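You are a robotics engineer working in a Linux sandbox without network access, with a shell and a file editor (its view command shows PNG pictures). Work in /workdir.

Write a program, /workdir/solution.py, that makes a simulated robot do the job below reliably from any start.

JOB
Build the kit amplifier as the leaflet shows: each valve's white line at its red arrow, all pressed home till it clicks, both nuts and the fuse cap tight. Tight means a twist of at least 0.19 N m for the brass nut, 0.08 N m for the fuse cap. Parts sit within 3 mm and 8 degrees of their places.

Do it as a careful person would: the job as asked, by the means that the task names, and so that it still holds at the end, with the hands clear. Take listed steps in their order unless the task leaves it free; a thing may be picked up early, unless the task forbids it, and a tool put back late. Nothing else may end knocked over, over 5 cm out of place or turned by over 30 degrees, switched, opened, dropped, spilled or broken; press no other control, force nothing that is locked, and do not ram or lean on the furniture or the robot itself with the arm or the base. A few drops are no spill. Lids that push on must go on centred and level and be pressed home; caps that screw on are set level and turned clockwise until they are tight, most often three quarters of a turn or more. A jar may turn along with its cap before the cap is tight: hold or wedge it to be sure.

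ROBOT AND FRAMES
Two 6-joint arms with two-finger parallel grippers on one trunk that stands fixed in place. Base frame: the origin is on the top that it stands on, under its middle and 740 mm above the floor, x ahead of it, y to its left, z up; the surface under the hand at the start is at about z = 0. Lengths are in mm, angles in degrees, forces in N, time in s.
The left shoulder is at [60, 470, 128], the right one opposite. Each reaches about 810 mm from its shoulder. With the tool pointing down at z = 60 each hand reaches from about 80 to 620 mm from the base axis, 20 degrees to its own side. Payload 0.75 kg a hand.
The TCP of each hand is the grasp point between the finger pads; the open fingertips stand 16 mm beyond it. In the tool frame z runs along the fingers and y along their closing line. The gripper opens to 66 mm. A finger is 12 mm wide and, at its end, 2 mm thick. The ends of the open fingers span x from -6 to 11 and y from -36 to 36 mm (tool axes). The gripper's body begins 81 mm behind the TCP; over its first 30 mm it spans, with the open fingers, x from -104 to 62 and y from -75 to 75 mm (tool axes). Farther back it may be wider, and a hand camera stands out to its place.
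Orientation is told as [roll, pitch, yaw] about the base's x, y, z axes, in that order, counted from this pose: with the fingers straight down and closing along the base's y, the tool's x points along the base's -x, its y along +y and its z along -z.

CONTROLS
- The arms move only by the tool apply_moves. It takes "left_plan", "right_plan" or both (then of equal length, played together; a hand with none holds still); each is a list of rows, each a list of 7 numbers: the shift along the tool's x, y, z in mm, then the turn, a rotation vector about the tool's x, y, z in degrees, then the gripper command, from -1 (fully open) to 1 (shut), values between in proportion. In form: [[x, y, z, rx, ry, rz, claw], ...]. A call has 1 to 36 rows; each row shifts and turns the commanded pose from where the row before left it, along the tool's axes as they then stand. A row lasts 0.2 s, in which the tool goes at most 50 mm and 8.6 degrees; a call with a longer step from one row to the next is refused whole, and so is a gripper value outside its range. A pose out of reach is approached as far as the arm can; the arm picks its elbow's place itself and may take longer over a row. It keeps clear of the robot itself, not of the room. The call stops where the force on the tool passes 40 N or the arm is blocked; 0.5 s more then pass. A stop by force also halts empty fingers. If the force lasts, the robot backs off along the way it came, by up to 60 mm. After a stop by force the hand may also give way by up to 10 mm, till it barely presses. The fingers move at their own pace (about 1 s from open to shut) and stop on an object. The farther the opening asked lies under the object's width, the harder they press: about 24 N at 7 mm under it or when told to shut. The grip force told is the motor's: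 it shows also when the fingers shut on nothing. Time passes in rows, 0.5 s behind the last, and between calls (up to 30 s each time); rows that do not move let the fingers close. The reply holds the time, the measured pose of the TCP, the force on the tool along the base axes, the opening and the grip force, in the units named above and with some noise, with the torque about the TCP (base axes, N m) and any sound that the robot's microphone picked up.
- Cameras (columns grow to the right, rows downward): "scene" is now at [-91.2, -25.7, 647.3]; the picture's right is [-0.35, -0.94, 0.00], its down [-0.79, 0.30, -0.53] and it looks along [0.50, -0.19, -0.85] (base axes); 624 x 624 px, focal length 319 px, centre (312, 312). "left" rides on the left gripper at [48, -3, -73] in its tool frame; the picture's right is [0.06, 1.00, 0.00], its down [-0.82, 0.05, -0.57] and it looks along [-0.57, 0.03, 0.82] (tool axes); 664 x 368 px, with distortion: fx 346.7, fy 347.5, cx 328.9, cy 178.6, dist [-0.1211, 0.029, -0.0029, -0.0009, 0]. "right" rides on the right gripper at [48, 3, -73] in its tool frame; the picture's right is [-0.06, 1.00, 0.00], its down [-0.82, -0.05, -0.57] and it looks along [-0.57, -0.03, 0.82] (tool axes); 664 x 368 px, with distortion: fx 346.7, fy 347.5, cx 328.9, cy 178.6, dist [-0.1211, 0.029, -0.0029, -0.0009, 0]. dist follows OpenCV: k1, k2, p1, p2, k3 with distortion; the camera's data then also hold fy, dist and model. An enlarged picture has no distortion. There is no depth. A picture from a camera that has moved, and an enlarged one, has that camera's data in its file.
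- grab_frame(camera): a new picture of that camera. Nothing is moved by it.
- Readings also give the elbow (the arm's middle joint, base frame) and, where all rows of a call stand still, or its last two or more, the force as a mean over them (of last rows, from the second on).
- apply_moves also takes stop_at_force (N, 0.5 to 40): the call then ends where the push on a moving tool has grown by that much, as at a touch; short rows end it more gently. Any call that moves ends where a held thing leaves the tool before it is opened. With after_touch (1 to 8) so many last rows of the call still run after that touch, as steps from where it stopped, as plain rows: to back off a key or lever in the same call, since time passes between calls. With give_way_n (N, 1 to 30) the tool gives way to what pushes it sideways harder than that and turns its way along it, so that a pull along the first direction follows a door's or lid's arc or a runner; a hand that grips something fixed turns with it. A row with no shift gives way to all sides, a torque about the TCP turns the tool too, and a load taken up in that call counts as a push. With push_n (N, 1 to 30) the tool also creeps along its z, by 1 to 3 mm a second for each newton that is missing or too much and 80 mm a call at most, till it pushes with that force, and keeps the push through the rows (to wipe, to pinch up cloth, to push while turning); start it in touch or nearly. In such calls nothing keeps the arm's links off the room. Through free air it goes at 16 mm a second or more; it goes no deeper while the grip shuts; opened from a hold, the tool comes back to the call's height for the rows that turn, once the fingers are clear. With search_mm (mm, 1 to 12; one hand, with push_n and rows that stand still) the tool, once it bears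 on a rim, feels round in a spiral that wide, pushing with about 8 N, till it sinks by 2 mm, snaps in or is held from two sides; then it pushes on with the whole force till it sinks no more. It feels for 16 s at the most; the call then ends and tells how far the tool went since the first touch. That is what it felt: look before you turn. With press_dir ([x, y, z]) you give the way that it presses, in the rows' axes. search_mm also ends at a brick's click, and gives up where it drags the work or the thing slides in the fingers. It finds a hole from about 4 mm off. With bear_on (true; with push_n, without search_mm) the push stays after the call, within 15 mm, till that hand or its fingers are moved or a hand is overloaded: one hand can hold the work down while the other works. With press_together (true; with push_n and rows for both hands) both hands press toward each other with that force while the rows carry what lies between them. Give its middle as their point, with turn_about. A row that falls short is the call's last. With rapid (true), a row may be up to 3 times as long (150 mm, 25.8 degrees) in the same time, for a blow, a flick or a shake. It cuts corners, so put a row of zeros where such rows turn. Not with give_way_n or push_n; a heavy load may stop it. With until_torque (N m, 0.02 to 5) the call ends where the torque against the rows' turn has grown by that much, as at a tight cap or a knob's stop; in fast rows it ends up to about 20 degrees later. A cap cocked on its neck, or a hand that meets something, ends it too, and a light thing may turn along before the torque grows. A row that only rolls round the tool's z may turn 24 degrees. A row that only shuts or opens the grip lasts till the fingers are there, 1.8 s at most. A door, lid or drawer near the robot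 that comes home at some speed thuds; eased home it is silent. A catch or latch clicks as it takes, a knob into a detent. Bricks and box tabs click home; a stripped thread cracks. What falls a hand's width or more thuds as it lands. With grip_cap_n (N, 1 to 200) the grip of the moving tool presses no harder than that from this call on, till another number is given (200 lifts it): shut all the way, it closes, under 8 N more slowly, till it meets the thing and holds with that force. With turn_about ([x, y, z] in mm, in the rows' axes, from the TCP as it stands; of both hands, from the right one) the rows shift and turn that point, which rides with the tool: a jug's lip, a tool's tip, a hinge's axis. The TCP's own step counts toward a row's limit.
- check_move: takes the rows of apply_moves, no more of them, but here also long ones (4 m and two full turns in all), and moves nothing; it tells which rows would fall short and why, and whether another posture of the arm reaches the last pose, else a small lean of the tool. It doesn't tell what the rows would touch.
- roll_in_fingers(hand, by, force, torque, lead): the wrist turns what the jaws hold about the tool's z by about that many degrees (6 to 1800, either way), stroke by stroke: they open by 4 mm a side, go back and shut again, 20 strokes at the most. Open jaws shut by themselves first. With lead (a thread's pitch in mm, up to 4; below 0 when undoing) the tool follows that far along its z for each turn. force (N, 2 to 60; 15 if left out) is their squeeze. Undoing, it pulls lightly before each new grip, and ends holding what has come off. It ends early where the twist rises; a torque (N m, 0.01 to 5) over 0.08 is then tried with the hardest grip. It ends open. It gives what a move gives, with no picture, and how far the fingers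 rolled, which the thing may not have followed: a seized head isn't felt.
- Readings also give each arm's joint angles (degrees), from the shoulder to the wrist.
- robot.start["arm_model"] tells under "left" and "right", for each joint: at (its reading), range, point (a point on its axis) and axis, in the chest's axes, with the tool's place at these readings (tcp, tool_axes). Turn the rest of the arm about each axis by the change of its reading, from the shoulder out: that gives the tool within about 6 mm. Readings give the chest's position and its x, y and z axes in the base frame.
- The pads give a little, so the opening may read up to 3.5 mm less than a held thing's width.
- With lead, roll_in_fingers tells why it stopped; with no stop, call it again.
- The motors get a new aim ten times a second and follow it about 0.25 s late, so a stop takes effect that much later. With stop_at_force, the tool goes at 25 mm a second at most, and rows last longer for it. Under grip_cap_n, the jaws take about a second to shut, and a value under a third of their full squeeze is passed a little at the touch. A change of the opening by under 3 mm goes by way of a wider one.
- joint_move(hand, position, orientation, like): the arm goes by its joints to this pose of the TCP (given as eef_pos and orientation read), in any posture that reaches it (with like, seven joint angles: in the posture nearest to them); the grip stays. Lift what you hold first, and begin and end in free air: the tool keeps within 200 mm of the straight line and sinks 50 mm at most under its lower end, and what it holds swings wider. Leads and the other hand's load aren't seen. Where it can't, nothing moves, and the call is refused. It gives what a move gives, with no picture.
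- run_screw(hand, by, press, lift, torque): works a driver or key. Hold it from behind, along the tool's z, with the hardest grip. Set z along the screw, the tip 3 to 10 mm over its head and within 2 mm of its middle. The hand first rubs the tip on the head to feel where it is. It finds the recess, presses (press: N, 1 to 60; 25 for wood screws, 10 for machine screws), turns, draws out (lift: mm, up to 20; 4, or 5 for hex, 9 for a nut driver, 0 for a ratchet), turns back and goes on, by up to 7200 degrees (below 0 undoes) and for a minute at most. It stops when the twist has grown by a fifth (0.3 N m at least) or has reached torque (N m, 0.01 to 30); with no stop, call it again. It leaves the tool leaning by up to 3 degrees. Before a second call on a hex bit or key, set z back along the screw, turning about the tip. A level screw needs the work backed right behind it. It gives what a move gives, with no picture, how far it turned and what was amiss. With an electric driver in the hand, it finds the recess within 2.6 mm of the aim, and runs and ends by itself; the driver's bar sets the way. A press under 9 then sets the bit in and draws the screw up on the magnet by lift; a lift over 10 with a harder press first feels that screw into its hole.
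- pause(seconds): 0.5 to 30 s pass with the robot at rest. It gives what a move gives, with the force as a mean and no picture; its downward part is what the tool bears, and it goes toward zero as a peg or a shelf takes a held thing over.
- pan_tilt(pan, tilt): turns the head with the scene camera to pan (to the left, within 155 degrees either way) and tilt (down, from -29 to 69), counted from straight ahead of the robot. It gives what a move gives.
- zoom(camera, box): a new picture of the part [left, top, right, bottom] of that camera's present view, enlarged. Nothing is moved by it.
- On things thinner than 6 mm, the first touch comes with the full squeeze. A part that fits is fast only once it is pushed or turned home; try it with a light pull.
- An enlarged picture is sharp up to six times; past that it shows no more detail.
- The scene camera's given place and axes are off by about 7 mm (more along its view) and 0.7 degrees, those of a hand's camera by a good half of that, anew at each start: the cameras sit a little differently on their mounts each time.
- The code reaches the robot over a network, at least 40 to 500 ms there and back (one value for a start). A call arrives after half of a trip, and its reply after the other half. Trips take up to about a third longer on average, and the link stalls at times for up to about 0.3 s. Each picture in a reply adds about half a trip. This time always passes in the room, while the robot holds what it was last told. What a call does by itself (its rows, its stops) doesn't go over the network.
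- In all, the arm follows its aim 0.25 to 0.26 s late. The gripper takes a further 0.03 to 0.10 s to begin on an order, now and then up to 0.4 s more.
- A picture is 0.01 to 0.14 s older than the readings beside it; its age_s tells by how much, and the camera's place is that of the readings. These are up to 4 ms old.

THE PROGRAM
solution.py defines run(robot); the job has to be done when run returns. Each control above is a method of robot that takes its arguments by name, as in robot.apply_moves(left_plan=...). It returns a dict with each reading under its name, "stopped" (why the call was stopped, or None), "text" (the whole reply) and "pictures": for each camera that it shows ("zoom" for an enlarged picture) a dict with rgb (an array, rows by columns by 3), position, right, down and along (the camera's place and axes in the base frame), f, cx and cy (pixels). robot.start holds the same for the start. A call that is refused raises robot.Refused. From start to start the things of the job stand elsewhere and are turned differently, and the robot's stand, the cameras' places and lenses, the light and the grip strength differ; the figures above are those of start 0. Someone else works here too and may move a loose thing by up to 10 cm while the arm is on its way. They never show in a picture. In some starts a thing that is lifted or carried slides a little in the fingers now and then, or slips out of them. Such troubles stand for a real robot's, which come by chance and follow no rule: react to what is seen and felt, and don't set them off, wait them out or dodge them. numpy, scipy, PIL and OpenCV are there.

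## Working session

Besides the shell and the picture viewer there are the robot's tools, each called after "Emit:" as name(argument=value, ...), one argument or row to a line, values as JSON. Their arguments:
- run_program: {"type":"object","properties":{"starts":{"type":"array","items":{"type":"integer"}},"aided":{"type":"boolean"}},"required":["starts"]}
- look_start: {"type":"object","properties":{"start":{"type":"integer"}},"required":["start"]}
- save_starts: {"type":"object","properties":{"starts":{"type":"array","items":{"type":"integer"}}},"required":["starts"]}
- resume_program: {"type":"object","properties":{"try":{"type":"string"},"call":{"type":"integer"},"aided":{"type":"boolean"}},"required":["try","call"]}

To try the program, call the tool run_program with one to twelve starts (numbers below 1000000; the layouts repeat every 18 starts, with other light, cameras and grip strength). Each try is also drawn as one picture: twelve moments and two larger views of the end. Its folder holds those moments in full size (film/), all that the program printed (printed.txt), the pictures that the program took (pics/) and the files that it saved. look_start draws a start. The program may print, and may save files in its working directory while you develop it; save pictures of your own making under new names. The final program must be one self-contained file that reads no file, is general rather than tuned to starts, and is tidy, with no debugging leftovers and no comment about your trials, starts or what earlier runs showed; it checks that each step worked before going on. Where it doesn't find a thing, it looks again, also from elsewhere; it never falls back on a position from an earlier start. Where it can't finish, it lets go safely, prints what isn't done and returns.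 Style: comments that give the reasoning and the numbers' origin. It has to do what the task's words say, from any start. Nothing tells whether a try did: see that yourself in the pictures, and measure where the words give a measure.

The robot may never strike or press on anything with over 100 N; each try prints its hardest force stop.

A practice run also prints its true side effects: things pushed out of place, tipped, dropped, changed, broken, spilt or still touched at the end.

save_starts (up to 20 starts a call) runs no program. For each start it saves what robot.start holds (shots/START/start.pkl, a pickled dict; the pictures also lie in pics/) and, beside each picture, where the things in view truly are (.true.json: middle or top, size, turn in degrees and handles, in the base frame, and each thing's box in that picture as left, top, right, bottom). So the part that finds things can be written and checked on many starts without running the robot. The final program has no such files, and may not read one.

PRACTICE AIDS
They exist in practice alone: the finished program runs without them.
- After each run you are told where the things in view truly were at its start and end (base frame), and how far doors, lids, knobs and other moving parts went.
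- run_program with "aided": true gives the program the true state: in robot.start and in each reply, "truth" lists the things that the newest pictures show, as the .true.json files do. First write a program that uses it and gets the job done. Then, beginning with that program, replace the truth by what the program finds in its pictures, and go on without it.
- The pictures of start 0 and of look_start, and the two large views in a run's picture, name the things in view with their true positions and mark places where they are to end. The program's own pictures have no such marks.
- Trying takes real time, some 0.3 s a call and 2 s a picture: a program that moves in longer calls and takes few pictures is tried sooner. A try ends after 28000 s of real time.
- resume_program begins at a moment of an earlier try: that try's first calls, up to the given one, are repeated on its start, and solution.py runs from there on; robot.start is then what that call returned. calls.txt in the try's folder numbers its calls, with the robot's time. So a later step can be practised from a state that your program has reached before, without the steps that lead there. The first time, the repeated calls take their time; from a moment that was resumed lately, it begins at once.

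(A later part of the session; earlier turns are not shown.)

```bash
cd /workdir && cat src/10_geometry.py src/20_edges.py src/30_chassis.py
```

```text
"""Builds the kit amplifier in the order of its leaflet."""
import cv2
import numpy as np
from scipy.spatial.transform import Rotation

cv2.setNumThreads(1)

# Lengths are in mm and angles in degrees. A pose is a 4 x 4 matrix; a twist is a shift and a
# rotation vector, six numbers in all.

EX, EY, EZ = np.eye(3)


class Trouble(Exception):
    """A step did not work; the caller tries again or gives the part up."""


def frame(axes=None, at=(0, 0, 0)):
    pose = np.eye(4)
    pose[:3, 3] = at
    if axes is not None:
        pose[:3, :3] = axes
    return pose


def shift(x=0, y=0, z=0):
    return frame(at=(x, y, z))


def turn(axis, degrees):
    """A turn about the x, y or z axis (0, 1, 2)."""
    i, j = (axis + 1) % 3, (axis + 2) % 3
    pose = np.eye(4)
    pose[i, i] = pose[j, j] = np.cos(np.radians(degrees))
    pose[j, i] = np.sin(np.radians(degrees))
    pose[i, j] = -pose[j, i]
    return pose


def twist(x):
    return frame(cv2.Rodrigues(np.radians(np.asarray(x[3:], float)))[0], x[:3])


def untwist(pose):
    return np.r_[pose[:3, 3], Rotation.from_matrix(pose[:3, :3]).as_rotvec(degrees=True)]


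def inverse(pose):
    return frame(pose[:3, :3].T, -pose[:3, 3] @ pose[:3, :3])


def put(pose, points):
    return np.asarray(points, float) @ pose[:3, :3].T + pose[:3, 3]


def between(a, b, share):
    return a @ twist(share * untwist(inverse(a) @ b))


def length(v):
    return np.linalg.norm(v, axis=-1)


def unit(v):
    return v / (length(v)[..., None] + 1e-12)


def heading(v):
    return np.degrees(np.arctan2(v[1], v[0]))


def wrap(degrees):
    return (degrees + 180) % 360 - 180


def angle(a, b):
    return np.degrees(np.arctan2(length(np.cross(a, b)), a @ b))


def lean(pose):
    """How far the z axis of a pose is off the vertical."""
    return angle(pose[:3, 2], EZ)


def derivative(function, x, step=0.01):
    at = function(x)
    return at, np.array([(function(x + d) - at) / step for d in step * np.eye(len(x))]).T


# ---------------------------------------------------------------------------------------------
# Pictures, and fitting the edges of a known shape to them
# ---------------------------------------------------------------------------------------------

def stated_pose(picture):
    u, _, v = np.linalg.svd(np.array([picture["right"], picture["down"], picture["along"]]).T)
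    return frame(u @ v, picture["position"])


class View:
    """A picture with the best known pose of its camera."""

    def __init__(self, picture, camera):
        self.camera = camera
        self.rgb = picture["rgb"]
        self.stated = self.pose = stated_pose(picture)
        self.focal = np.array([picture["f"], picture.get("fy", picture["f"])])
        self.centre = np.array([picture["cx"], picture["cy"]])
        self.lens = picture.get("dist")
        self.size = np.array(self.rgb.shape[1::-1])
        # The square root evens out contrast between sunlit and shaded places; the blur takes
        # the grain and the sharpening halos out.
        self.tone = cv2.GaussianBlur(np.sqrt(self.rgb.astype(np.float32) + 8) * 16, (0, 0), 0.8)
        self.covered = np.zeros(self.rgb.shape[:2], np.uint8)

    @property
    def eye(self):
        return self.pose[:3, 3]

    def project(self, points):
        seen = put(inverse(self.pose), points)
        # Points far outside the picture are held back, as the lens formula folds over there.
        xy = np.clip(seen[..., :2] / np.maximum(seen[..., 2:], 1.0), -2, 2)
        if self.lens is not None:
            k1, k2, p1, p2, _ = self.lens
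            x, y = xy[..., 0], xy[..., 1]
            r2 = x * x + y * y
            gain = 1 + k1 * r2 + k2 * r2 * r2
            xy = np.stack([x * gain + 2 * p1 * x * y + p2 * (r2 + 2 * x * x),
                           y * gain + p1 * (r2 + 2 * y * y) + 2 * p2 * x * y], -1)
        return xy * self.focal + self.centre

    def rays(self, pixels):
        xy = (np.asarray(pixels, float) - self.centre) / self.focal
        if self.lens is not None:
            xy = cv2.undistortPoints(xy.reshape(-1, 1, 2), np.eye(3), np.array(self.lens)
                                     ).reshape(xy.shape)
        return unit(np.concatenate([xy, np.ones_like(xy[..., :1])], -1)) @ self.pose[:3, :3].T

    def on_level(self, pixels, z):
        rays = self.rays(pixels)
        return self.eye + rays * (z - self.eye[2]) / np.minimum(rays[..., 2:], -0.05)

    def scale(self, point):
        """Pixels to the millimetre at a point."""
        return self.focal[0] / max((point - self.eye) @ self.pose[:3, 2], 1.0)

    def shows(self, pixels, border=3):
        inside = ((pixels > border) & (pixels < self.size - 1 - border)).all(-1)
        at = np.clip(pixels, 0, self.size - 1).astype(int)
        return inside & (self.covered[at[..., 1], at[..., 0]] == 0)

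    def cover(self, points):
        """Marks what a convex thing with these corners hides."""
        ahead = put(inverse(self.pose), points)[:, 2] > 5
        if ahead.sum() > 2:
            hull = cv2.convexHull(self.project(points[ahead]).round().astype(np.int32))
            cv2.fillConvexPoly(self.covered, hull, 1)

    def sample(self, pixels, image=None):
        at = np.atleast_2d(pixels).astype(np.float32)
        at = at if at.ndim == 3 else at[:, None]
        values = cv2.remap(self.tone if image is None else image, at[..., 0], at[..., 1],
                           cv2.INTER_LINEAR, borderMode=cv2.BORDER_REPLICATE)
        return values.reshape(pixels.shape[:-1] + (-1,))


# An outline is an array with a row for each sample of an edge: its place and the edge's way.

def arc(x, y, z, radius, count, start=0, end=360):
    a = np.radians(start + (np.arange(count) + 0.5) / count * (end - start))
    c, s = np.cos(a), np.sin(a)
    return np.stack([x + radius * c, y + radius * s, z + 0 * c, -s, c, 0 * c], 1)


def stroke(a, b, count):
    a, b = np.array(a, float), np.array(b, float)
    share = (np.arange(count)[:, None] + 0.5) / count
    return np.hstack([a + share * (b - a), np.tile(unit(b - a), (count, 1))])


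def moved(pose, outline):
    return np.hstack([put(pose, outline[:, :3]), outline[:, 3:] @ pose[:3, :3].T])


def behind(points, eye, pose, drums):
    """Which points are hidden by the drums (radius, foot, top) that stand on a pose's z axis."""
    local = inverse(pose)
    start, way = put(local, points), put(local, eye) - put(local, points)
    hidden = np.zeros(len(points), bool)
    rise = np.where(abs(way[:, 2]) < 1e-6, 1e-6, way[:, 2])
    nearest = -(start[:, :2] * way[:, :2]).sum(1) / ((way[:, :2] ** 2).sum(1) + 1e-9)
    for radius, foot, top in drums:
        a, b = (foot - start[:, 2]) / rise, (top - start[:, 2]) / rise
        low, high = np.maximum(np.minimum(a, b), 0), np.minimum(np.maximum(a, b), 1)
        at = start[:, :2] + np.clip(nearest, low, high)[:, None] * way[:, :2]
        hidden |= (low < high) & (length(at) < radius)
    return hidden


def in_picture(view, outline):
    """Pixels and edge normals of an outline that is given in the base frame."""
    pixels = view.project(outline[:, :3])
    along = unit(view.project(outline[:, :3] + 0.1 * outline[:, 3:]) - pixels)
    return pixels, np.stack([-along[:, 1], along[:, 0]], 1)


def nearest_edges(view, pixels, normals, reach):
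    """Offset along each normal to the most likely edge within reach, and that edge's weight."""
    steps = np.arange(-reach - 1, reach + 1.01, 0.5)
    lines = pixels[:, None] + steps[:, None] * normals[:, None]
    side = normals[:, None, ::-1] * (1.2, -1.2)
    profile = (view.sample(lines + side) + view.sample(lines - side)) / 2
    slope = length(profile[:, 2:] - profile[:, :-2])
    steps, middle = steps[2:-2], slope[:, 1:-1]
    peak = (middle >= slope[:, 2:]) & (middle > slope[:, :-2])
    # A strong edge counts no more than a clear one (slope 15), so that nearness decides.
    merit = peak * np.minimum(middle, 15) * np.exp(-0.5 * (steps / (0.6 * reach)) ** 2)
    row, best = np.arange(len(pixels)), merit.argmax(1)
    a, b, c = slope[row, best], slope[row, best + 1], slope[row, best + 2]
    offset = steps[best] + np.clip(0.25 * (a - c) / np.minimum(a - 2 * b + c, -1e-6), -0.5, 0.5)
    return offset, np.clip((b - 2) / 8, 0, 1) * (merit.max(1) > 0)


class Fit:
    """A shape's pose fitted to the edges in some views.

    outline(view, pose) gives the edges that the view should show, in the shape's own frame.
    spread is how far the pose may lie from the guess: six deviations along the shape's axes,
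    or their covariance. reaches are the search widths in pixels, one for each round.
    """

    def __init__(self, views, outline, guess, spread, reaches=(5, 4, 3, 2, 2), start=None):
        spread = np.asarray(spread, float)
        prior = np.diag(spread ** -2) if spread.ndim == 1 else np.linalg.inv(spread)
        self.pose = guess if start is None else start
        for reach in reaches:
            rows = np.vstack([self.measure(v, outline(v, self.pose), reach) for v in views])
            slopes, offsets, weights = rows[:, :6], rows[:, 6], rows[:, 7]
            drift, step = untwist(inverse(guess) @ self.pose), np.zeros(6)
            for _ in range(4):
                miss = offsets - slopes @ step
                robust = weights / (1 + (miss / (0.3 * reach)) ** 2) ** 2
                # Neighbouring samples share their errors: each counts as good to 1 pixel only.
                self.information = slopes.T @ (robust[:, None] * slopes)
                step = np.linalg.solve(self.information + prior,
                                       slopes.T @ (robust * offsets) - prior @ drift)
            self.pose = self.pose @ twist(step)
        self.covariance = np.linalg.inv(self.information + prior)
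        self.count = len(rows)
        self.hits = (weights * (abs(miss) < 0.9)).sum()
        self.support = self.hits / max(self.count, 1)

    def measure(self, view, outline, reach):
        placed = moved(self.pose, outline)
        pixels, normals = in_picture(view, placed)
        keep = view.shows(pixels)
        if not keep.any():
            return np.zeros((0, 8))
        offsets, weights = nearest_edges(view, pixels[keep], normals[keep], reach)
        slopes = np.stack([((view.project(placed[keep, :3] + 0.1 * axis) - pixels[keep])
                            * normals[keep]).sum(1) / 0.1 for axis in self.pose[:3, :3].T], 1)
        turning = np.radians(np.cross(outline[keep, :3], slopes))
        return np.column_stack([slopes, turning, offsets, weights])


class EdgeMap:
    """Edge strength in eight directions over a window of a view, for sliding outlines over it."""

    def __init__(self, view, middle, half, shrink=1.0, blur=1.0):
        self.view, self.shrink = view, shrink
        side = int(2 * half / shrink) + 1
        self.corner = np.asarray(middle) - half
        grid = self.corner + shrink * np.stack(np.meshgrid(*[np.arange(side)] * 2), -1)
        tone = view.sample(grid)
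        if shrink > 1.4:
            tone = (tone + sum(view.sample(grid + 0.4 * shrink * np.array(d))
                               for d in ((1, 0), (-1, 0), (0, 1), (0, -1)))) / 5
        dx, dy = cv2.Sobel(tone, -1, 1, 0) / 8, cv2.Sobel(tone, -1, 0, 1) / 8
        xx, xy, yy = (dx * dx).sum(2), (dx * dy).sum(2), (dy * dy).sum(2)
        turns = np.arange(8, dtype=np.float32)[:, None, None] * np.float32(np.pi / 8)
        c, s = np.cos(turns), np.sin(turns)
        power = c * c * xx + 2 * c * s * xy + s * s * yy
        # +1 on a clear edge of that direction, -1 on one across it, 0 on plain ground.
        self.maps = (2 * power - xx - yy) / (xx + yy + 6) * view.shows(grid, 1)
        for layer in self.maps:
            layer[:] = cv2.GaussianBlur(layer, (0, 0), blur)

    def slide(self, outline, reach):
        """Mean agreement of an outline (base frame) for all shifts within reach pixels."""
        pixels, normals = in_picture(self.view, outline)
        layers = np.round(np.arctan2(normals[:, 1], normals[:, 0]) * 8 / np.pi).astype(int) % 8
        n, side = int(reach / self.shrink), self.maps.shape[1]
        spots = np.round((pixels - self.corner) / self.shrink).astype(int) - n
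        total = np.zeros((2 * n + 1, 2 * n + 1), np.float32)
        for layer, (x, y) in zip(layers, spots):
            x0, y0 = max(x, 0), max(y, 0)
            x1, y1 = min(x + 2 * n + 1, side), min(y + 2 * n + 1, side)
            if x0 < x1 and y0 < y1:
                total[y0 - y:y1 - y, x0 - x:x1 - x] += self.maps[layer, y0:y1, x0:x1]
        return total / max(len(outline), 1)

    def best(self, outline, reach):
        """The best agreement and the shift in pixels that gives it."""
        scores = self.slide(outline, reach)
        y, x = np.unravel_index(scores.argmax(), scores.shape)
        return scores[y, x], (np.array([x, y]) - len(scores) // 2) * self.shrink


# ---------------------------------------------------------------------------------------------
# The chassis. Its frame lies on the table under its middle, x along it, y toward the back row.
# All sizes of the kit were measured in camera pictures taken from several sides.
# ---------------------------------------------------------------------------------------------

PLATE = 50.0
STUDS = [(-113.85, 58.5), (113.85, 58.5)]
CAPACITOR_SOCKETS = [(-53.4, 62.6), (53.4, 62.6)]
RECTIFIER_SOCKET = (0.0, 56.6)
POWER_SOCKETS = [(-100.7, -12.0), (100.7, -12.0)]
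SMALL_SOCKETS = [(-35.3, -8.0), (35.3, -8.0)]
SHAFTS = [(-29.1, -65.2), (29.1, -65.2)]
LAMP, FUSE_HOLDER = (-116.0, -67.5), (116.0, -67.5)

# Sockets: place, outer radius, height, radius of the hole, distance of the red arrow's tip.
SOCKETS = ([(at, 14.9, 8.7, 8.4, None) for at in CAPACITOR_SOCKETS]
           + [(at, 18.0, 10.7, 9.5, 21.1) for at in POWER_SOCKETS + [RECTIFIER_SOCKET]]
           + [(at, 11.5, 7.7, 6.0, 14.5) for at in SMALL_SOCKETS])


def flat_marks():
    """Edges of the chassis that look the same from every side."""
    edges = [arc(*LAMP, PLATE + 0.5, 9.5, 16)]
    for (x, y), radius, height, hole, arrow in SOCKETS:
        edges.append(arc(x, y, PLATE + height, radius, int(2 * radius)))
        edges.append(arc(x, y, PLATE + height, hole, 14, *((-30, 210) if arrow else (0, 360))))
        if arrow:
            tip, left, right = [(x + dx, y - arrow - dy, PLATE)
                                for dx, dy in ((0, 0), (-3.26, 5.3), (3.26, 5.3))]
            edges += [stroke(tip, left, 3), stroke(left, right, 3), stroke(right, tip, 3)]
    for side in (-1, 1):
        edges += [arc(side * 143.75, y, PLATE + 0.5, 2.1, 6) for y in (-89, 15, 89)]
        edges += [stroke((side * 150, -90, PLATE), (side * 150, 90, PLATE), 16),
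                  stroke((-145, side * 95, PLATE), (145, side * 95, PLATE), 24)]
    return np.vstack(edges)


FLAT_MARKS = flat_marks()


def chassis_outline(eye):
    """The bare chassis's edges as seen from a point in its own frame."""
    edges = [FLAT_MARKS]
    for at, radius in [s[:2] for s in SOCKETS] + [(FUSE_HOLDER, 10.3)]:
        facing = heading(eye[:2] - at)
        edges.append(arc(*at, PLATE, radius, 10, facing - 60, facing + 60))
    for at in STUDS:
        across = 2.93 * unit(np.cross(eye - (*at, 0), EZ))
        edges += [stroke((*at, PLATE + 5) + s * across, (*at, 90) + s * across, 8) for s in (-1, 1)]
    return np.vstack(edges)


def chassis_candidates(view):
    """Rough poses of the chassis, the likeliest first, by matching a sketch of its top."""
    step = 2.5
    x, y = np.meshgrid(np.arange(-100, 650, step), np.arange(-560, 460, step))
    pixels = view.project(np.stack([x, y, 0 * x + PLATE + 8], -1))
    top = view.sample(pixels, cv2.GaussianBlur(view.tone, (0, 0), 0.4 * step * view.scale(300 * EX)))
    # The blue channel sets the grey plate off against the wood; fine detail counts most.
    top = top[..., 2] - 0.7 * cv2.GaussianBlur(top[..., 2], (0, 0), 6)
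    side = 2 * int(185 / step) + 1
    sketch = np.zeros((side, side), np.float32)

    def spot(at):
        return tuple(int(round(16 * (v / step + side // 2))) for v in at)

    cv2.rectangle(sketch, spot((-150, -95)), spot((150, 95)), 0.5, -1, shift=4)
    for at, radius, _, hole, arrow in SOCKETS:
        shade = 0.0 if not arrow else 0.35 if at == RECTIFIER_SOCKET else 1.0
        cv2.circle(sketch, spot(at), int(16 * radius / step), shade, -1, shift=4)
        cv2.circle(sketch, spot(at), int(16 * hole / step), -0.2, -1, shift=4)
    cv2.circle(sketch, spot(FUSE_HOLDER), int(16 * 10 / step), -0.2, -1, shift=4)
    sketch = cv2.GaussianBlur(sketch, (0, 0), 0.8)
    sketch -= 0.7 * cv2.GaussianBlur(sketch, (0, 0), 6)
    found = []
    for yaw in range(0, 360, 3):
        turned = cv2.warpAffine(sketch, cv2.getRotationMatrix2D((side // 2,) * 2, -yaw, 1),
                                (side, side))
        _, score, _, (i, j) = cv2.minMaxLoc(cv2.matchTemplate(top, turned, cv2.TM_CCORR))
        middle = j + side // 2, i + side // 2
        found.append((score, shift(x[middle], y[middle]) @ turn(2, yaw)))
    return [pose for _, pose in sorted(found, key=lambda entry: -entry[0])[:4]]
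```

```bash
cd /workdir && cat src/40_arm.py src/50_room.py
```

```text
# ---------------------------------------------------------------------------------------------
# The arms. Links and ranges are those of robot.start["arm_model"]; both arms are counted with
# the right arm's signs, and the joint that has no range is left out.
# ---------------------------------------------------------------------------------------------

UPPER_ARM, UPPER_ARM_BEND = np.hypot(60, 300), np.degrees(np.arctan2(60, 300))
FOREARM, WRIST_TO_TCP, OPENING = 300.0, 199.7, 66.0
TOOL_DOWN = turn(1, 180)
# Kept a few degrees inside the true ranges, and clear of the straight elbow and wrist.
JOINT_LOW = np.array([-165, -95, 24, -150, 12, -170])
JOINT_HIGH = np.array([165, 66, 168, 150, 123, 170])


def links(shoulder, q):
    """Frames at the six joints (the axes are z, y, y, z, y, z) and at the TCP."""
    waist = shift(*shoulder) @ turn(2, q[0])
    upper = waist @ turn(1, q[1])
    elbow = upper @ shift(60, 0, 300) @ turn(1, q[2])
    forearm = elbow @ turn(2, q[3])
    wrist = forearm @ shift(z=FOREARM) @ turn(1, q[4])
    hand = wrist @ turn(2, q[5])
    return waist, upper, elbow, forearm, wrist, hand, hand @ shift(z=WRIST_TO_TCP)


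def joints(shoulder, tool):
    """Joint angles for a tool pose, elbow up; None where it is too far off."""
    wrist = put(tool, -WRIST_TO_TCP * EZ) - shoulder
    far = length(wrist)
    if not 30 < far < UPPER_ARM + FOREARM:
        return None
    bend = np.arccos((far ** 2 - UPPER_ARM ** 2 - FOREARM ** 2) / (2 * UPPER_ARM * FOREARM))
    lift = np.arctan2(FOREARM * np.sin(bend), UPPER_ARM + FOREARM * np.cos(bend))
    q0 = heading(wrist)
    q1 = np.degrees(np.arctan2(length(wrist[:2]), wrist[2]) - lift) - UPPER_ARM_BEND
    q2 = np.degrees(bend) + UPPER_ARM_BEND
    m = turn(1, -q1 - q2) @ turn(2, -q0) @ tool
    return np.array([q0, q1, q2, heading(m[:2, 2]), heading((m[2, 2], length(m[:2, 2]))),
                     heading((-m[2, 0], m[2, 1]))])


def slack(q):
    """How far a command must lie from each joint to hold it up, and how much farther to make it
    slide against its friction: both from steps back and forth in free air."""
    upper, fore = np.sin(np.radians([q[1] + UPPER_ARM_BEND, q[1] + q[2]]))
    return (np.array([0, -1.1 * upper - 0.55 * fore, -0.55 * fore, 0, 0.05, 0]),
            np.array([0.15, 0.35 + 0.55 * max(upper, 0), 0.5, 0.15, 0.15, 0.2]))


class Calibration:
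    """A Kalman filter for all that the readings get wrong.

    For each arm: six joint offsets, its camera's seat (a twist) and the give of its three
    pitch joints under their own weight. Then the scene camera's seat and the chassis's pose.
    Every picture of the chassis ties them together.
    """

    ARM = {"left": slice(0, 15), "right": slice(15, 30)}
    SEAT = {"left": slice(6, 12), "right": slice(21, 27), "scene": slice(30, 36)}
    CHASSIS = slice(36, 42)

    def __init__(self):
        arm = [1.5, 1.5, 1.5, 2.5, 2.5, 2.5] + [3] * 3 + [0.4] * 3 + [0.4] * 3
        self.x = np.zeros(42)
        self.covariance = np.diag(np.array(arm * 2 + [6, 6, 9] + [0.6] * 3 + [1] * 6) ** 2)
        self.anchor = np.eye(4)
        self.arms = {}

    def free_chassis(self, rough):
        """Forgets where the chassis was; it still stands flat on the table."""
        self.anchor = rough
        self.x[self.CHASSIS] = 0
        self.covariance[self.CHASSIS] = self.covariance[:, self.CHASSIS] = 0
        self.covariance[self.CHASSIS, self.CHASSIS] = np.diag(
            np.array([20, 20, 0.5, 0.03, 0.03, 4]) ** 2)

    def chassis(self, x=None):
        return self.anchor @ twist((self.x if x is None else x)[self.CHASSIS])

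    def offsets(self, name, q, x=None):
        """True minus read joint angles. The give follows the lever of the links beyond."""
        own = (self.x if x is None else x)[self.ARM[name]]
        upper, fore, hand = np.sin(np.radians(np.cumsum(q[[1, 2, 4]]) + (UPPER_ARM_BEND, 0, 0)))
        return own[:6] + (0, own[12] * (upper + 0.6 * fore + 0.2 * hand),
                          own[13] * (fore + 0.3 * hand), 0, own[14] * hand, 0)

    def camera(self, view, x=None):
        x = self.x if x is None else x
        seat = twist(x[self.SEAT[view.camera]])
        if view.camera == "scene":
            return view.stated @ seat
        arm = self.arms[view.camera]
        q = view.joints + self.offsets(arm.name, view.joints, x)
        return links(arm.shoulder, q)[-1] @ arm.mount @ seat

    def apparent(self, view):
        """How the chassis's apparent pose in a view depends on the state, and its covariance."""
        back = inverse(self.chassis()) @ self.camera(view)
        _, slopes = derivative(
            lambda x: untwist(back @ inverse(self.camera(view, x)) @ self.chassis(x)), self.x)
        # What no constant explains, about the camera: 0.25 mm and 0.05 degrees a picture.
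        _, loose = derivative(lambda x: untwist(back @ twist(x) @ inverse(back)), np.zeros(6))
        noise = loose @ np.diag(np.array([0.25] * 3 + [0.05] * 3) ** 2) @ loose.T
        return slopes, noise, slopes @ self.covariance @ slopes.T + noise

    def learn(self, view, fit, slopes, noise):
        """Takes in a fit that was made with the expectation from apparent() as its prior."""
        expected = slopes @ self.covariance @ slopes.T + noise
        gain = self.covariance @ slopes.T @ np.linalg.inv(expected)
        seen, before = inverse(view.pose) @ fit.pose, self.x
        for _ in range(3):
            miss = untwist(inverse(self.chassis()) @ self.camera(view) @ seen)
            self.x = before + gain @ (miss + slopes @ (self.x - before))
        self.covariance = self.covariance - gain @ (expected - fit.covariance) @ gain.T
        if view.camera != "scene":
            # Load and posture change the offsets a little, so the filter never quite freezes.
            first = self.ARM[view.camera].start
            self.covariance[range(first, first + 6), range(first, first + 6)] += 0.02 ** 2
        view.pose = self.chassis() @ inverse(seen)


def hand_pieces(width):
    """The gripper's convex pieces, the fingers first: rectangles (x, x, y, y, z) in the tool frame."""
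    fingers = [[(-6, 7, s * width / 2, s * (width / 2 + 2.5), 16.5),
                (-27, 31, s * (width / 2 + 2), s * (width / 2 + 21), -45),
                (-23, 23, s * (width / 2 + 3), s * (width / 2 + 24), -75)] for s in (-1, 1)]
    body = [(-26, 26, -76, 76, -75, -102), (26, 60, -13, 13, -68, -110),
            (-112, 30, -28, 28, -97, -140), (-36, 36, -36, 36, -140, -235)]
    return [np.array(piece, float) for piece in
            fingers + [[box[:5], box[:4] + box[5:]] for box in body]]


def corners(piece):
    return piece[:, [[0, 2, 4], [0, 3, 4], [1, 3, 4], [1, 2, 4]]].reshape(-1, 3)


def hand_points(width):
    """Points all over the gripper's surface, densest on the fingers."""
    points = []
    for number, piece in enumerate(hand_pieces(width)):
        step = 6 if number < 2 else 14
        for a, b in zip(piece, piece[1:]):
            for share in np.linspace(0, 1, int(abs(b[4] - a[4]) / step) + 2):
                x0, x1, y0, y1, z = a + share * (b - a)
                x, y = np.meshgrid(np.linspace(x0, x1, int(abs(x1 - x0) / step) + 2),
                                   np.linspace(y0, y1, int(abs(y1 - y0) / step) + 2))
                outer = (x == x0) | (x == x1) | (y == y0) | (y == y1) | (share == 0)
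                points.append(np.stack([x, y, 0 * x + z], -1)[outer])
    return np.vstack(points)


class Arm:
    """One arm, moved by true poses of its TCP."""

    def __init__(self, robot, name, calibration):
        self.robot, self.name, self.calibration = robot, name, calibration
        calibration.arms[name] = self
        model = robot.start["arm_model"][name]
        self.shoulder = np.add(robot.start["chest position"], model["point"][1])
        self.signs = np.array([model["axis"][0][2], 1, 1] * 2)[[0, 1, 2, 3, 4, 3]]
        self.read(robot.start)
        self.mount = inverse(self.stated) @ stated_pose(robot.start["pictures"][name])
        self.command = self.stated
        self.synced = False
        self.bias = np.zeros(6)
        self.claw = -1.0

    def read(self, reply):
        self.reply = reply
        axes = Rotation.from_euler("xyz", reply[self.name + "_orientation"], degrees=True)
        self.stated = frame(axes.as_matrix(), reply[self.name + "_eef_pos"]) @ TOOL_DOWN
        self.q = self.joints_at(self.stated)
        self.width = reply[self.name + "_width"]
        return reply

    def joints_at(self, stated):
        """The joint readings are rounded to 0.1 degree, the pose is finer: use that if it can."""
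        told = np.delete(self.reply[self.name + "_joint angles"], 2) * self.signs
        q = joints(self.shoulder, stated)
        return told if q is None or q[2] < 20 else told + wrap(q - told)

    def pose_at(self, q):
        return links(self.shoulder, q + self.calibration.offsets(self.name, q))[-1]

    @property
    def pose(self):
        return self.pose_at(self.q)

    def solve(self, pose):
        """Joint readings that give a true pose; None out of reach."""
        q = joints(self.shoulder, pose)
        if q is not None:
            q = q - self.calibration.offsets(self.name, q - self.calibration.offsets(self.name, q))
            if (q > JOINT_LOW).all() and (q < JOINT_HIGH).all():
                return q
        return None

    def play(self, commands, **options):
        """Plays commanded joint angles, a row for each, split up where a row would be too long."""
        rows = []
        for q in commands:
            goal = links(self.shoulder, q)[-1]
            whole = untwist(inverse(self.command) @ goal)
            count = int(max(length(whole[:3]) / 48, length(whole[3:]) / 8.4)) + 1
            for left in range(count, 0, -1):
                step = untwist(inverse(self.command) @ goal) / left
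                self.command = self.command @ twist(step)
                rows.append([*map(float, step), float(self.claw)])
        for first in range(0, len(rows), 36):
            reply = self.send(rows[first:first + 36], **options)
            if reply["stopped"]:
                break
        return reply

    def send(self, rows, **options):
        reply = self.read(self.robot.apply_moves(**{self.name + "_plan": rows}, **options))
        if reply["stopped"] or "short" in reply["text"] or "push_n" in options:
            self.lose_command()
        return reply

    def lose_command(self):
        """After a stop or a guided move the robot's command is no longer the one counted here."""
        self.command, self.synced = self.stated, False

    def sync(self):
        """joint_move takes an absolute pose, which makes the command known again."""
        if not self.synced:
            goal = links(self.shoulder, self.resting(self.q))[-1]
            turns = Rotation.from_matrix((goal @ TOOL_DOWN)[:3, :3]).as_euler("xyz", degrees=True)
            self.read(self.robot.joint_move(
                hand=self.name, position=goal[:3, 3].tolist(), orientation=turns.tolist(),
                like=self.reply[self.name + "_joint angles"]))
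            self.command, self.synced = goal, True

    def resting(self, q):
        """The command under which the joints stay at q."""
        return q + slack(q)[0] + self.bias

    def leading(self, path):
        """Commands that take the joints along a path, each just far enough ahead to slide."""
        steps = np.diff([self.q, *path], axis=0)
        return [self.resting(q) + slack(q)[1] * np.tanh(step / 0.06) for q, step in zip(path, steps)]

    def follow(self, path, **options):
        """Runs along a path and takes the lead back at its end, or the joints would creep on."""
        self.sync()
        commands = self.leading(path)
        return self.play(commands + [commands[-1], self.resting(path[-1])], **options)

    def settle(self, goal, within=0.5, point=(0, 0, 0)):
        """Nudges the joints till a point of the tool frame is so near to where the goal puts it.

        Errors in height count half. What is left after a nudge is learnt as a bias.
        """
        q = self.solve(goal)
        for nudges in range(6):
            miss = length((put(self.pose, point) - put(goal, point)) * (1, 1, 0.5))
            if miss < within and length(untwist(inverse(goal) @ self.pose)[3:]) < 1.2 * within:
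                break
            if nudges < 5:
                self.bias = np.clip(self.bias + 0.5 * (q - self.q), -1, 1)
                self.follow([q])
        return miss

    def sweep(self, *stops):
        """Joint angles from here through the stops, one set for each row, slower at the end."""
        path, q = [], self.q
        for stop in stops:
            marks = [self.pose_at(q + (stop - q) * k / 4) for k in range(5)]
            steps = np.array([untwist(inverse(a) @ b) for a, b in zip(marks, marks[1:])])
            count = int(4 * max(length(steps[:, :3]).max() / 40, length(steps[:, 3:]).max() / 7.5)) + 1
            path += [q + (stop - q) * (k + 1) / count for k in range(count)]
            q = stop
        before = path[-2] if len(path) > 1 else self.q
        return np.array(path[:-1] + [before + 0.7 * (q - before), q])

    def set_opening(self, width):
        self.claw = float(np.clip(1 - 2 * width / OPENING, -1, 1))


# ---------------------------------------------------------------------------------------------
# Keeping clear of things
# ---------------------------------------------------------------------------------------------

AMPLE = 20.0


class Solid:
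    """A box or a drum that stands on the xy plane of a pose."""

    def __init__(self, pose, height, radius=0.0, half=(0, 0)):
        self.back = inverse(pose @ shift(z=height / 2))
        self.half, self.radius = np.array([*half, height / 2]), radius
        extent = abs(pose[:3, :3]) @ (self.half + (radius, radius, 0))
        middle = put(pose, height / 2 * EZ)
        self.low, self.high = middle - extent, middle + extent

    def gap(self, points):
        out = abs(put(self.back, points)) - self.half
        side = length(np.maximum(out[:, :2], 0)) + np.minimum(out[:, :2].max(1), 0) - self.radius
        out = np.stack([side, out[:, 2]], 1)
        return length(np.maximum(out, 0)) + np.minimum(out.max(1), 0)


def clearances(solids, poses, points):
    """For each pose, how near its points come to the table or a solid (AMPLE at the most)."""
    poses = np.asarray(poses)
    placed = points @ poses[:, :3, :3].transpose(0, 2, 1) + poses[:, None, :3, 3]
    least = np.minimum(placed[..., 2].min(1), AMPLE)
    owner, placed = np.repeat(np.arange(len(poses)), len(points)), placed.reshape(-1, 3)
    low, high = placed.min(0) - AMPLE, placed.max(0) + AMPLE
    for solid in solids:
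        if (solid.low < high).all() and (solid.high > low).all():
            near = np.flatnonzero(placed[:, 2] < solid.high[2] + AMPLE)
            for axis in range(2):
                along = placed[near, axis]
                near = near[(along > solid.low[axis] - AMPLE) & (along < solid.high[axis] + AMPLE)]
            np.minimum.at(least, owner[near], solid.gap(placed[near]))
    return least


def lifted(pose, height):
    return shift(z=height) @ pose


def route(arm, goal, solids, points, wanted=12.0):
    """Joint angles to pass on the way to a tool pose: up, across and down, as low as is clear.

    Near its ends the way need be no clearer than the ends themselves.
    """
    def overhead(pose, level):
        """Straight up as far as the arm reaches, then inward to the level."""
        stops, inward = [], unit((arm.shoulder - pose[:3, 3]) * (1, 1, 0))
        while pose[2, 3] < level - 1:
            pose = lifted(pose, min(25, level - pose[2, 3]))
            for _ in range(25):
                q = arm.solve(pose)
                if q is not None:
                    stops.append(q)
                    break
                pose = shift(*(4 * inward)) @ pose
        return stops

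    def shortfall(stops):
        poses = [start]
        for a, b in zip([arm.q] + stops, stops):
            count = int(abs(b - a) @ (0.6, 0.6, 0.5, 0.3, 0.3, 0.12)) + 1
            poses += [arm.pose_at(a + (b - a) * (k + 1) / count) for k in range(count)]
        gaps = clearances(solids, poses, points)
        away = np.array([[length(p[:3, 3] - end[:3, 3]) for end in (start, goal)] for p in poses])
        needed = np.minimum((gaps[[0, -1]] - 1 + 0.05 * away).min(1), wanted)
        return (needed - gaps).max()

    start, end = arm.pose, arm.solve(goal)
    if end is None:
        raise Trouble("out of reach")
    options = []
    for tucked in (False, True):
        for level in (0, 110, 150, 190, 230, 270, 310):
            ups, downs = overhead(start, level), overhead(goal, level)[::-1] + [end]
            middle = []
            if tucked:
                # The arm folds before it swings round, which keeps it off the far things.
                folded = np.array([0, -15, 110, 0, 85, 0])
                middle = [folded + q * (1, 0, 0, 0, 0, 1) for q in ([arm.q, *ups][-1], downs[0])]
            options.append((shortfall(ups + middle + downs), ups + middle + downs))
            if options[-1][0] <= 0:
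                return options[-1][1]
    missing, stops = min(options, key=lambda option: option[0])
    if missing > wanted - 4:
        raise Trouble("no clear way")
    return stops
```

```bash
cd /workdir && cat dev/hooks.py dev/e_base.py dev/e2.py dev/show.sh build.py mont.py
```

```text
import pickle, time, traceback, sys
np.set_printoptions(precision=2, suppress=True, linewidth=200)
class Spy:
    """dev only: logs every call"""
    def __init__(s, robot):
        s._r=robot; s.start=robot.start; s.Refused=robot.Refused; s.log=[]; s.n=0; s.truth=robot.start.get('truth'); s.t=0; s.arms={}
    def __getattr__(s, name):
        def call(**kw):
            r=getattr(s._r,name)(**kw); s.n+=1; s.t=r.get('t',s.t)
            if r.get('truth') and r.get('pictures'): s.truth=r['truth']
            s.log.append(dict(n=s.n,name=name,kw=kw,r={k:v for k,v in r.items() if k not in('pictures','truth')},cmd={k:(a.command.copy(),a.synced) for k,a in s.arms.items()}))
            extra=[l for l in r['text'].split('\n') if not l.startswith(('t:','left_','right_','chest','head pan','left joints','right joints')) and 'it has an f' not in l and l.strip()]
            if extra and name not in('grab_frame',): print('   [%d %s]'%(s.n,name),' | '.join(extra),flush=True)
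            return r
        return call
    def save(s): pickle.dump(s.log,open('calls.pkl','wb'))
def down(at,yaw,pitch=0): return shift(*at)@turn(2,yaw)@turn(1,pitch)@TOOL_DOWN
class B:
    def __init__(s,robot):
        s.robot=robot; s.cal=Calibration(); s.arms={n:Arm(robot,n,s.cal) for n in('left','right')}; robot.arms=s.arms; s.pics=[]; s.note=None
    def look(s,cam,at=None,half=None,tag=None):
        if at is None: p=s.robot.grab_frame(camera=cam)['pictures'][cam]
        else:
            v=View(s.robot.start['pictures'][cam],cam) if cam!='scene' else s.overview
            if cam!='scene': a=s.arms[cam]; v.joints=a.q
            v.pose=s.cal.camera(v); u=v.project(at); w=max(half*v.scale(at),26)*v.size/v.size.min(); w=np.minimum(w,v.size/2); u=np.clip(u,w,v.size-w)
            p=s.robot.zoom(camera=cam,box=[*map(float,u-w),*map(float,u+w)])['pictures']['zoom']
        v=View(p,cam)
        if cam!='scene': a=s.arms[cam]; v.joints=a.joints_at(v.stated@inverse(a.mount))
        v.pose=s.cal.camera(v)
        for a in s.arms.values():
            if cam in('scene',a.name):
                for h in hand_pieces(a.width)[:(9 if cam=='scene' else 2)]: v.cover(put(a.pose,corners(h)))
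        s.pics.append(dict(n=s.robot.n,p=p,cam=cam,pose=v.pose,tag=tag,chassis=s.cal.chassis(),tool={k:(a.pose,a.width) for k,a in s.arms.items()},truth=s.robot.truth,note=s.note,q={k:a.q for k,a in s.arms.items()}))
        return v
    def see(s,v,wide=False):
        out=lambda v,p: chassis_outline(put(inverse(p),v.eye))
        sl,no,ex=s.cal.apparent(v); guess=start=s.cal.chassis()
        if wide:
            em=EdgeMap(v,v.size/2,v.size.max()/2+20,2); best=[]
            for yaw in (-6,-3,0,3,6):
                p=guess@turn(2,yaw); sc,d=em.best(moved(p,out(v,p)),70); best.append((sc,d,p))
            sc,d,p=max(best,key=lambda b:b[0]); start=v.pose@twist(np.r_[0,0,0,np.degrees(d[::-1]/v.focal*(-1,1)),0])@inverse(v.pose)@p
        f=Fit([v],out,guess,ex,(8,6,4,3,2,2) if wide else (4,3,2,2),start)
        print('see',v.camera,'%.2f'%f.support,f.count,untwist(inverse(guess)@f.pose),flush=True)
        if f.support>.5: s.cal.learn(v,f,sl,no); s.pics[-1]['pose']=v.pose; s.pics[-1]['chassis']=s.cal.chassis()
        return f
    def go(s,a,*poses):
        qs=[a.solve(p) for p in poses]; assert all(q is not None for q in qs),[untwist(p) for p in poses]
        a.sync(); return a.follow(a.sweep(*qs))
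    def park(s,a):
        p=a.pose.copy(); p[2,3]=max(p[2,3],230)
        s.go(a,*([p] if a.solve(p) is not None else []),down((300,a.shoulder[1],280),0))
    def setup(s,names=('left','right'),truth=False):
        for a in s.arms.values(): s.park(a)
        s.robot.pan_tilt(pan=0,tilt=60); s.overview=v=s.look('scene')
        s.cal.free_chassis(chassis_candidates(v)[0])
        if truth:
            t=[t for t in s.robot.truth if 'chassis' in t['name']][0]; s.cal.free_chassis(shift(*t['centre'][:2])@turn(2,t['yaw']))
            s.cal.covariance[[36,37,41],[36,37,41]]=.3**2
        s.see(s.look('scene',put(s.cal.chassis(),50*EZ),190),True)
        for n in names:
            a=s.arms[n]; c=s.cal.chassis()[:3,3]; az=heading(c-a.shoulder)
            for i,(dy,pitch,z,back) in enumerate(((0,0,220,90),(60,0,190,70),(0,-25,190,110),(-60,0,190,70),(0,15,200,70))):
                P=c-put(turn(2,az+dy),back*EX); d=P[:2]-a.shoulder[:2]; P[:2]=a.shoulder[:2]+unit(d)*min(length(d),470); P[2]=z
                s.go(a,down(P,az+dy,pitch)); s.see(s.look(n),i<3)
            s.park(a)
        print('chassis',untwist(s.cal.chassis())); print(s.cal.x[:30].reshape(2,15))
def run(robot):
    robot=Spy(robot); b=B(robot); T=time.time()
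    try: experiment(b)
    except Exception: traceback.print_exc(file=sys.stdout)
    robot.save(); pickle.dump(b.pics,open('pics.pkl','wb')); print('real',time.time()-T,'sim',robot.t); print('_'*2100)
K={ # name: d,h,grip(TCP above foot),rim,seat,targets,yaw
'output transformer':(52,44,34,108,50,STUDS,None),
'brass nut':(24,13,18.5,108,94,STUDS,None),
'plug-in capacitor':(28,58,46,58.7,50,CAPACITOR_SOCKETS,None),
'rectifier valve':(37,102,68,60.7,50,[RECTIFIER_SOCKET],0),
'small valve':(21,57,44,57.7,50,SMALL_SOCKETS,0),
'valve shield':(27,48,44,108,50,SMALL_SOCKETS,None),
'power valve':(32,95,62,60.7,50,POWER_SOCKETS,0),
'fuse':(6,32,40,69.5,50,[FUSE_HOLDER],None),
'fuse cap':(22,30,28,84,56,[FUSE_HOLDER],None),
'jewel':(19,16,20,62,51,[LAMP],None),
'pointer knob':(28,19,21,66,52,SHAFTS,0)}
def kname(n): return 'jewel' if 'jewel' in n else n
class P:
    def __init__(s,t):
        s.name=kname(t['name']); s.d,s.h,s.grip,s.rim,s.seat,s.targets,s.yaw=K[s.name]; s.set(t); s.done=False
    def set(s,t): s.pose=shift(*t['centre'][:2],t['centre'][2]-t['size'][2]/2)@turn(2,t['yaw']); s.t=t
    def points(s): return np.vstack([arc(0,0,z,s.d/2,12)[:,:3] for z in np.linspace(0,s.h,5)])
def show(a,tag,ref=None):
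    r=a.reply; n=a.name
    print('  ',tag,'t',r['t'],'' if ref is None else untwist(inverse(ref[0])@a.pose@ref[1]),'F',r.get(n+'_mean force',r[n+'_wrist_force']),r[n+'_moment'],'w',a.width,r[n+'_gripper_force'],flush=True)
def experiment(b):
    rb=b.robot; b.setup(truth=True); seen={}
    for pan in (80,-80,0):
        rb.pan_tilt(pan=pan,tilt=60); b.look('scene')
    for p in b.pics:
        for t in p['truth']:
            if kname(t['name']) in K: seen[t['name'],tuple(t['centre'])]=t
    parts=[P(t) for t in seen.values()]; print(list(seen)); C=b.cal.chassis()
    variant=int(round(C[0,3]))%2 if VARIANT is None else VARIANT
    def solids(but=None):
        S=[Solid(C,53,0,(162,97)),Solid(np.eye(4),700,30),Solid(np.eye(4),40,60),Solid(shift(530,C[1,3]),250,0,(15,180))]
        S+=[Solid(shift(60,y),150,110) for y in(-470,470)]+[Solid(C@shift(*at),108,4) for at in STUDS]+[Solid(C@shift(*FUSE_HOLDER),70,8)]
        return S+[Solid(p.pose,p.h,p.d/2) for p in parts if p is not but]
    def travel(a,goal,part=None,G=None):
        pts=hand_points(a.width)
        if part is not None: pts=np.vstack([pts,put(inverse(G),part.points())])
        a.sync(); a.follow(a.sweep(*route(a,goal,solids(part),pts)))
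    def line(a,goal,step,**kw):
        a.sync(); p=a.pose; n=int(length(goal[:3,3]-p[:3,3])/step)+1
        return a.follow(np.array([a.solve(between(p,goal,(k+1)/n)) for k in range(n)]),**kw)
    def jaw(a,w,**kw): a.set_opening(w); return a.send([[0,0,0,0,0,0,a.claw]],**kw)
    def rate(a,poses,part,up):
        ok=[i for i,p in enumerate(poses) if a.solve(p) is not None and a.solve(lifted(p,up)) is not None and abs(a.solve(p)[5])<150]
        out=np.full(len(poses),-99.)
        if ok: out[ok]=clearances(solids(part),[poses[i] for i in ok],hand_points(min(part.d+14,66))[hand_points(min(part.d+14,66))[:,2]<8])
        return out
    def Gs(part): return [down((0,0,part.grip),y) for y in range(0,360,15)]
    def best(a,part,pose,up,free):
        G=Gs(part); r1=rate(a,[part.pose@g for g in G],part,45)
        if free:
            r2=rate(a,[pose@g for g in G],part,up); face=lambda T: -abs(a.solve(T)[5])/100 if a.solve(T) is not None else 0
            i=np.argmax(np.minimum(r1,12)+[face(part.pose@g) for g in G]); j=np.argmax(np.minimum(r2,12)+[face(pose@g) for g in G])
            return min(r1[i],r2[j]),G[i],pose@G[j]@inverse(G[i])
        r=np.minimum(r1,rate(a,[pose@g for g in G],part,up)); i=r.argmax(); return r[i],G[i],pose
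    def park(a):
        a.set_opening(66); travel(a,down((300,a.shoulder[1],280),0))
    def truth(part,near):
        c=[t for t in rb.truth if kname(t['name'])==part.name]
        if not c: return None
        t=min(c,key=lambda t:length(np.array(t['centre'])-near)); return t if length(np.array(t['centre'])-near)<150 else None
    def tell(part,pose,tag):
        t=truth(part,put(pose,part.h/2*EZ))
        if t: print('   truth',tag,put(inverse(pose),t['centre'])-part.h/2*EZ,'yaw',round(wrap(t['yaw']-heading(pose[:,0])),1),'tilt',t['tilt'],t['foot_top_z'],t['size'],{k:v for k,v in t.items() if k not in('name','centre','size','yaw','tilt','foot_top_z','box')})
        return t
    def pick(a,part,G):
        o=b.arms['left' if a.name=='right' else 'right']
        if length(o.pose[:3,3]-(300,o.shoulder[1],280))>40: park(o)
        a.set_opening(66); T=part.pose@G; b.note=(part.name,part.pose,None)
        travel(a,lifted(T,max(45,part.h-part.grip+36)) if a.solve(lifted(T,max(45,part.h-part.grip+36))) is not None else lifted(T,45)); b.look(a.name,tag='pre'); t=tell(part,part.pose,'pre')
        if t and length(np.array(t['centre'][:2])-part.pose[:2,3])>1.5: print('MOVED'); G=inverse(turn(2,t['yaw']))@turn(2,heading(part.pose[:,0]))@G; part.set(t); T=part.pose@G; travel(a,lifted(T,45))
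        a.set_opening(min(part.d+16,66)); line(a,lifted(T,30),20); line(a,T,8); n=rb.n; m=a.settle(T,0.8); print('   settle',round(m,2),rb.n-n)
        jaw(a,0); show(a,'grip',(T,np.eye(4)))
        G=inverse(part.pose)@a.pose; H=inverse(G); c=put(H,(0,0,part.grip-12)); H=shift(0,-c[1],0)@H; G=inverse(H)
        line(a,lifted(a.pose,30),10); b.note=(part.name,a.pose@H,H); b.look(a.name,tag='held'); tell(part,a.pose@H,'held'); show(a,'lifted')
        return G
    shown=set()
    def display(a,part,G):
        if part.name in shown: return
        shown.add(part.name); eye=b.overview.eye; s=np.sign(a.shoulder[1]); at=np.array([250,s*230,270.]); ray=unit(at-eye); side=unit(np.cross(ray,EZ))
        for sg in (1,-1):
            for tilt in (45,35,25,15,0):
                z=-np.cos(np.radians(tilt))*EZ+np.sin(np.radians(tilt))*np.cross(side,EZ); y=sg*side
                T=frame(np.array([np.cross(y,z),y,z]).T,at)
                if a.solve(T) is not None: break
            else: continue
            travel(a,T,part,G); pp=a.pose@inverse(G); b.note=(part.name,pp,inverse(G)); b.look('scene',put(pp,part.h/2*EZ),part.h/2+15,tag='show')
    def stand(a,part,G,pose):
        T=pose@G; travel(a,lifted(T,25),part,G); line(a,lifted(T,3),8); a.settle(lifted(T,3),1); line(a,lifted(T,-2),2); show(a,'stand',(pose,inverse(G)))
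        jaw(a,min(part.d+16,66)); line(a,lifted(a.pose,45) if a.solve(lifted(a.pose,45)) is not None else lifted(a.pose,25),12); b.note=(part.name,pose,None); b.look(a.name,tag='stood'); t=tell(part,pose,'stood'); part.pose=pose
        if t: part.set(t)
    def insert(a,part,G,pose):
        H=inverse(G); foot=H[:3,3]; ref=(pose,H); top=lifted(pose,part.rim-part.seat); still=[[0,0,0,0,0,0,1.]]
        travel(a,lifted(top,12)@G,part,G); line(a,lifted(top,4)@G,4); n=rb.n; m=a.settle(lifted(top,4)@G,0.5,foot); print('   settle',round(m,2),rb.n-n,a.bias); show(a,'hover',ref)
        b.note=(part.name,a.pose@H,H); b.look('scene',put(top,(0,0,part.h/3)),60,tag='hover'); b.look(a.name,tag='hover'); tell(part,a.pose@H,'hover')
        d=(a.stated[:3,:3].T@-EZ)
        if variant==0:
            line(a,lifted(top,-8)@G,1.5,stop_at_force=8); show(a,'touch',ref); z=(a.pose@H)[2,3]
            if z>part.rim-3: a.send(still*2,push_n=8,search_mm=5); show(a,'search',ref)
            elif part.rim-part.seat>12: line(a,lifted(pose,-3)@G,3,stop_at_force=8); show(a,'down',ref)
            for f in ((8,) if part.name in('brass nut','fuse cap','fuse','output transformer') else (8,14,20,28)):
                a.send(still*8,push_n=f); show(a,'push%d'%f,ref)
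                if 'click' in a.reply['text']: break
        else:
            a.send(still*2,push_n=10 if part.name in('brass nut','fuse cap','fuse','output transformer') else 22,search_mm=5); show(a,'search',ref)
        b.note=(part.name,a.pose@H,H); b.look(a.name,tag='in'); tell(part,pose,'in')
        if part.name in('brass nut','fuse cap'):
            for k in range(3):
                a.read(rb.roll_in_fingers(hand=a.name,by=360,force=20,torque=0.25 if part.name=='brass nut' else 0.11,lead=1.0+variant)); a.lose_command(); show(a,'roll',ref); b.look(a.name,tag='rolled'); tell(part,pose,'rolled')
                if 'torque' in a.reply['text'].lower() or 'twist' in a.reply['text'].lower() and k>0: break
        a.set_opening(min(part.d+12,66)); a.sync(); jaw(a,min(part.d+12,66)); show(a,'open',ref)
        for up in (50,35,20):
            if a.solve(lifted(a.pose,up)) is not None: line(a,lifted(a.pose,up),10); break
        part.pose=pose; part.done=True; b.note=(part.name,pose,None); b.look(a.name,tag='done'); tell(part,pose,'done')
    for name in K:
        for at in K[name][5]:
            try:
                todo=[p for p in parts if p.name==name and not p.done]
                if not todo: print('NO',name); continue
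                pose=C@shift(*at,K[name][4]); up=K[name][3]-K[name][4]+13
                opts=[(*best(a,p,pose,up,p.yaw is None),a,p) for a in b.arms.values() for p in todo]; r,G,T,a,part=max(opts,key=lambda o:min(o[0],8))
                if r<1:
                    to=min(b.arms.values(),key=lambda a:length(a.shoulder-pose[:3,3])); fro=b.arms['left' if to.name=='right' else 'right']; part=min(todo,key=lambda p:length(p.pose[:3,3]-fro.shoulder))
                    spots=[shift(x,y) for x in(130,160,100,190) for y in(0,-40,40,-70,70) if length(np.array((x,y))-to.shoulder[:2])<540]
                    free=clearances(solids(part),[lifted(s,30) for s in spots],arc(0,0,0,part.d/2+25,16)[:,:3])
                    r,G,T=max([best(fro,part,s,28,True) for s,f in zip(spots,free) if f>3],key=lambda o:min(o[0],10))
                    print('RELAY',name,fro.name,round(r,1),T[:3,3]); G=pick(fro,part,G); display(fro,part,G); stand(fro,part,G,T)
                    a=to; r,G,T=best(a,part,pose,up,part.yaw is None)
                print('PART',name,at,a.name,round(r,1),'reach',round(length((T[:3,3]-a.shoulder)[:2])),flush=True); part.done=True
                if r<-20: continue
                G=pick(a,part,G); display(a,part,G); insert(a,part,G,T)
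            except Exception:
                traceback.print_exc(file=sys.stdout)
                for a in b.arms.values():
                    if a.claw==1: jaw(a,66)
            rb.save()
    for a in b.arms.values(): park(a)
    b.note=None; b.look('scene',put(C,70*EZ),190,tag='end')
grep -v '^see\|^___\|stops so far: [0-9]*$\|truth pre\| lifted\| open t\|stand t\|truth stood' $1/printed.txt | sed 's/the commanded pose is now the measured one//; s/  */ /g; s/ {}//; s/\[[0-9.]*, [0-9.]*, [0-9.]*\]$//; s/it sank and bears again, or is held from two sides/SANK/; s/stopped in row//; s/tool went since the first touch/went/; s/ apply_moves//' | cut -c1-200
import sys,glob
src=''.join(open(f).read() for f in sorted(glob.glob('/workdir/src/*.py')))
extra=''.join('\n\n'+open(f).read() for f in sys.argv[1:])
open('/workdir/solution.py','w').write(src+extra)
open('/workdir/dev/lib.py','w').write(src)
compile(src+extra,'solution.py','exec')
import sys
from PIL import Image
def mont(files,out,cols,scale=1.0):
    ims=[Image.open(f).convert('RGB') if isinstance(f,str) else Image.fromarray(f) for f in files]
    ims=[i.resize((int(i.width*scale),int(i.height*scale)),Image.LANCZOS) for i in ims]
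    w=max(i.width for i in ims);h=max(i.height for i in ims)
    W=Image.new('RGB',(w*cols,h*((len(ims)+cols-1)//cols)))
    for k,i in enumerate(ims): W.paste(i,((k%cols)*w,(k//cols)*h))
    W.save(out)
if __name__=='__main__':
    mont(sys.argv[4:],sys.argv[1],int(sys.argv[2]),float(sys.argv[3]))
```

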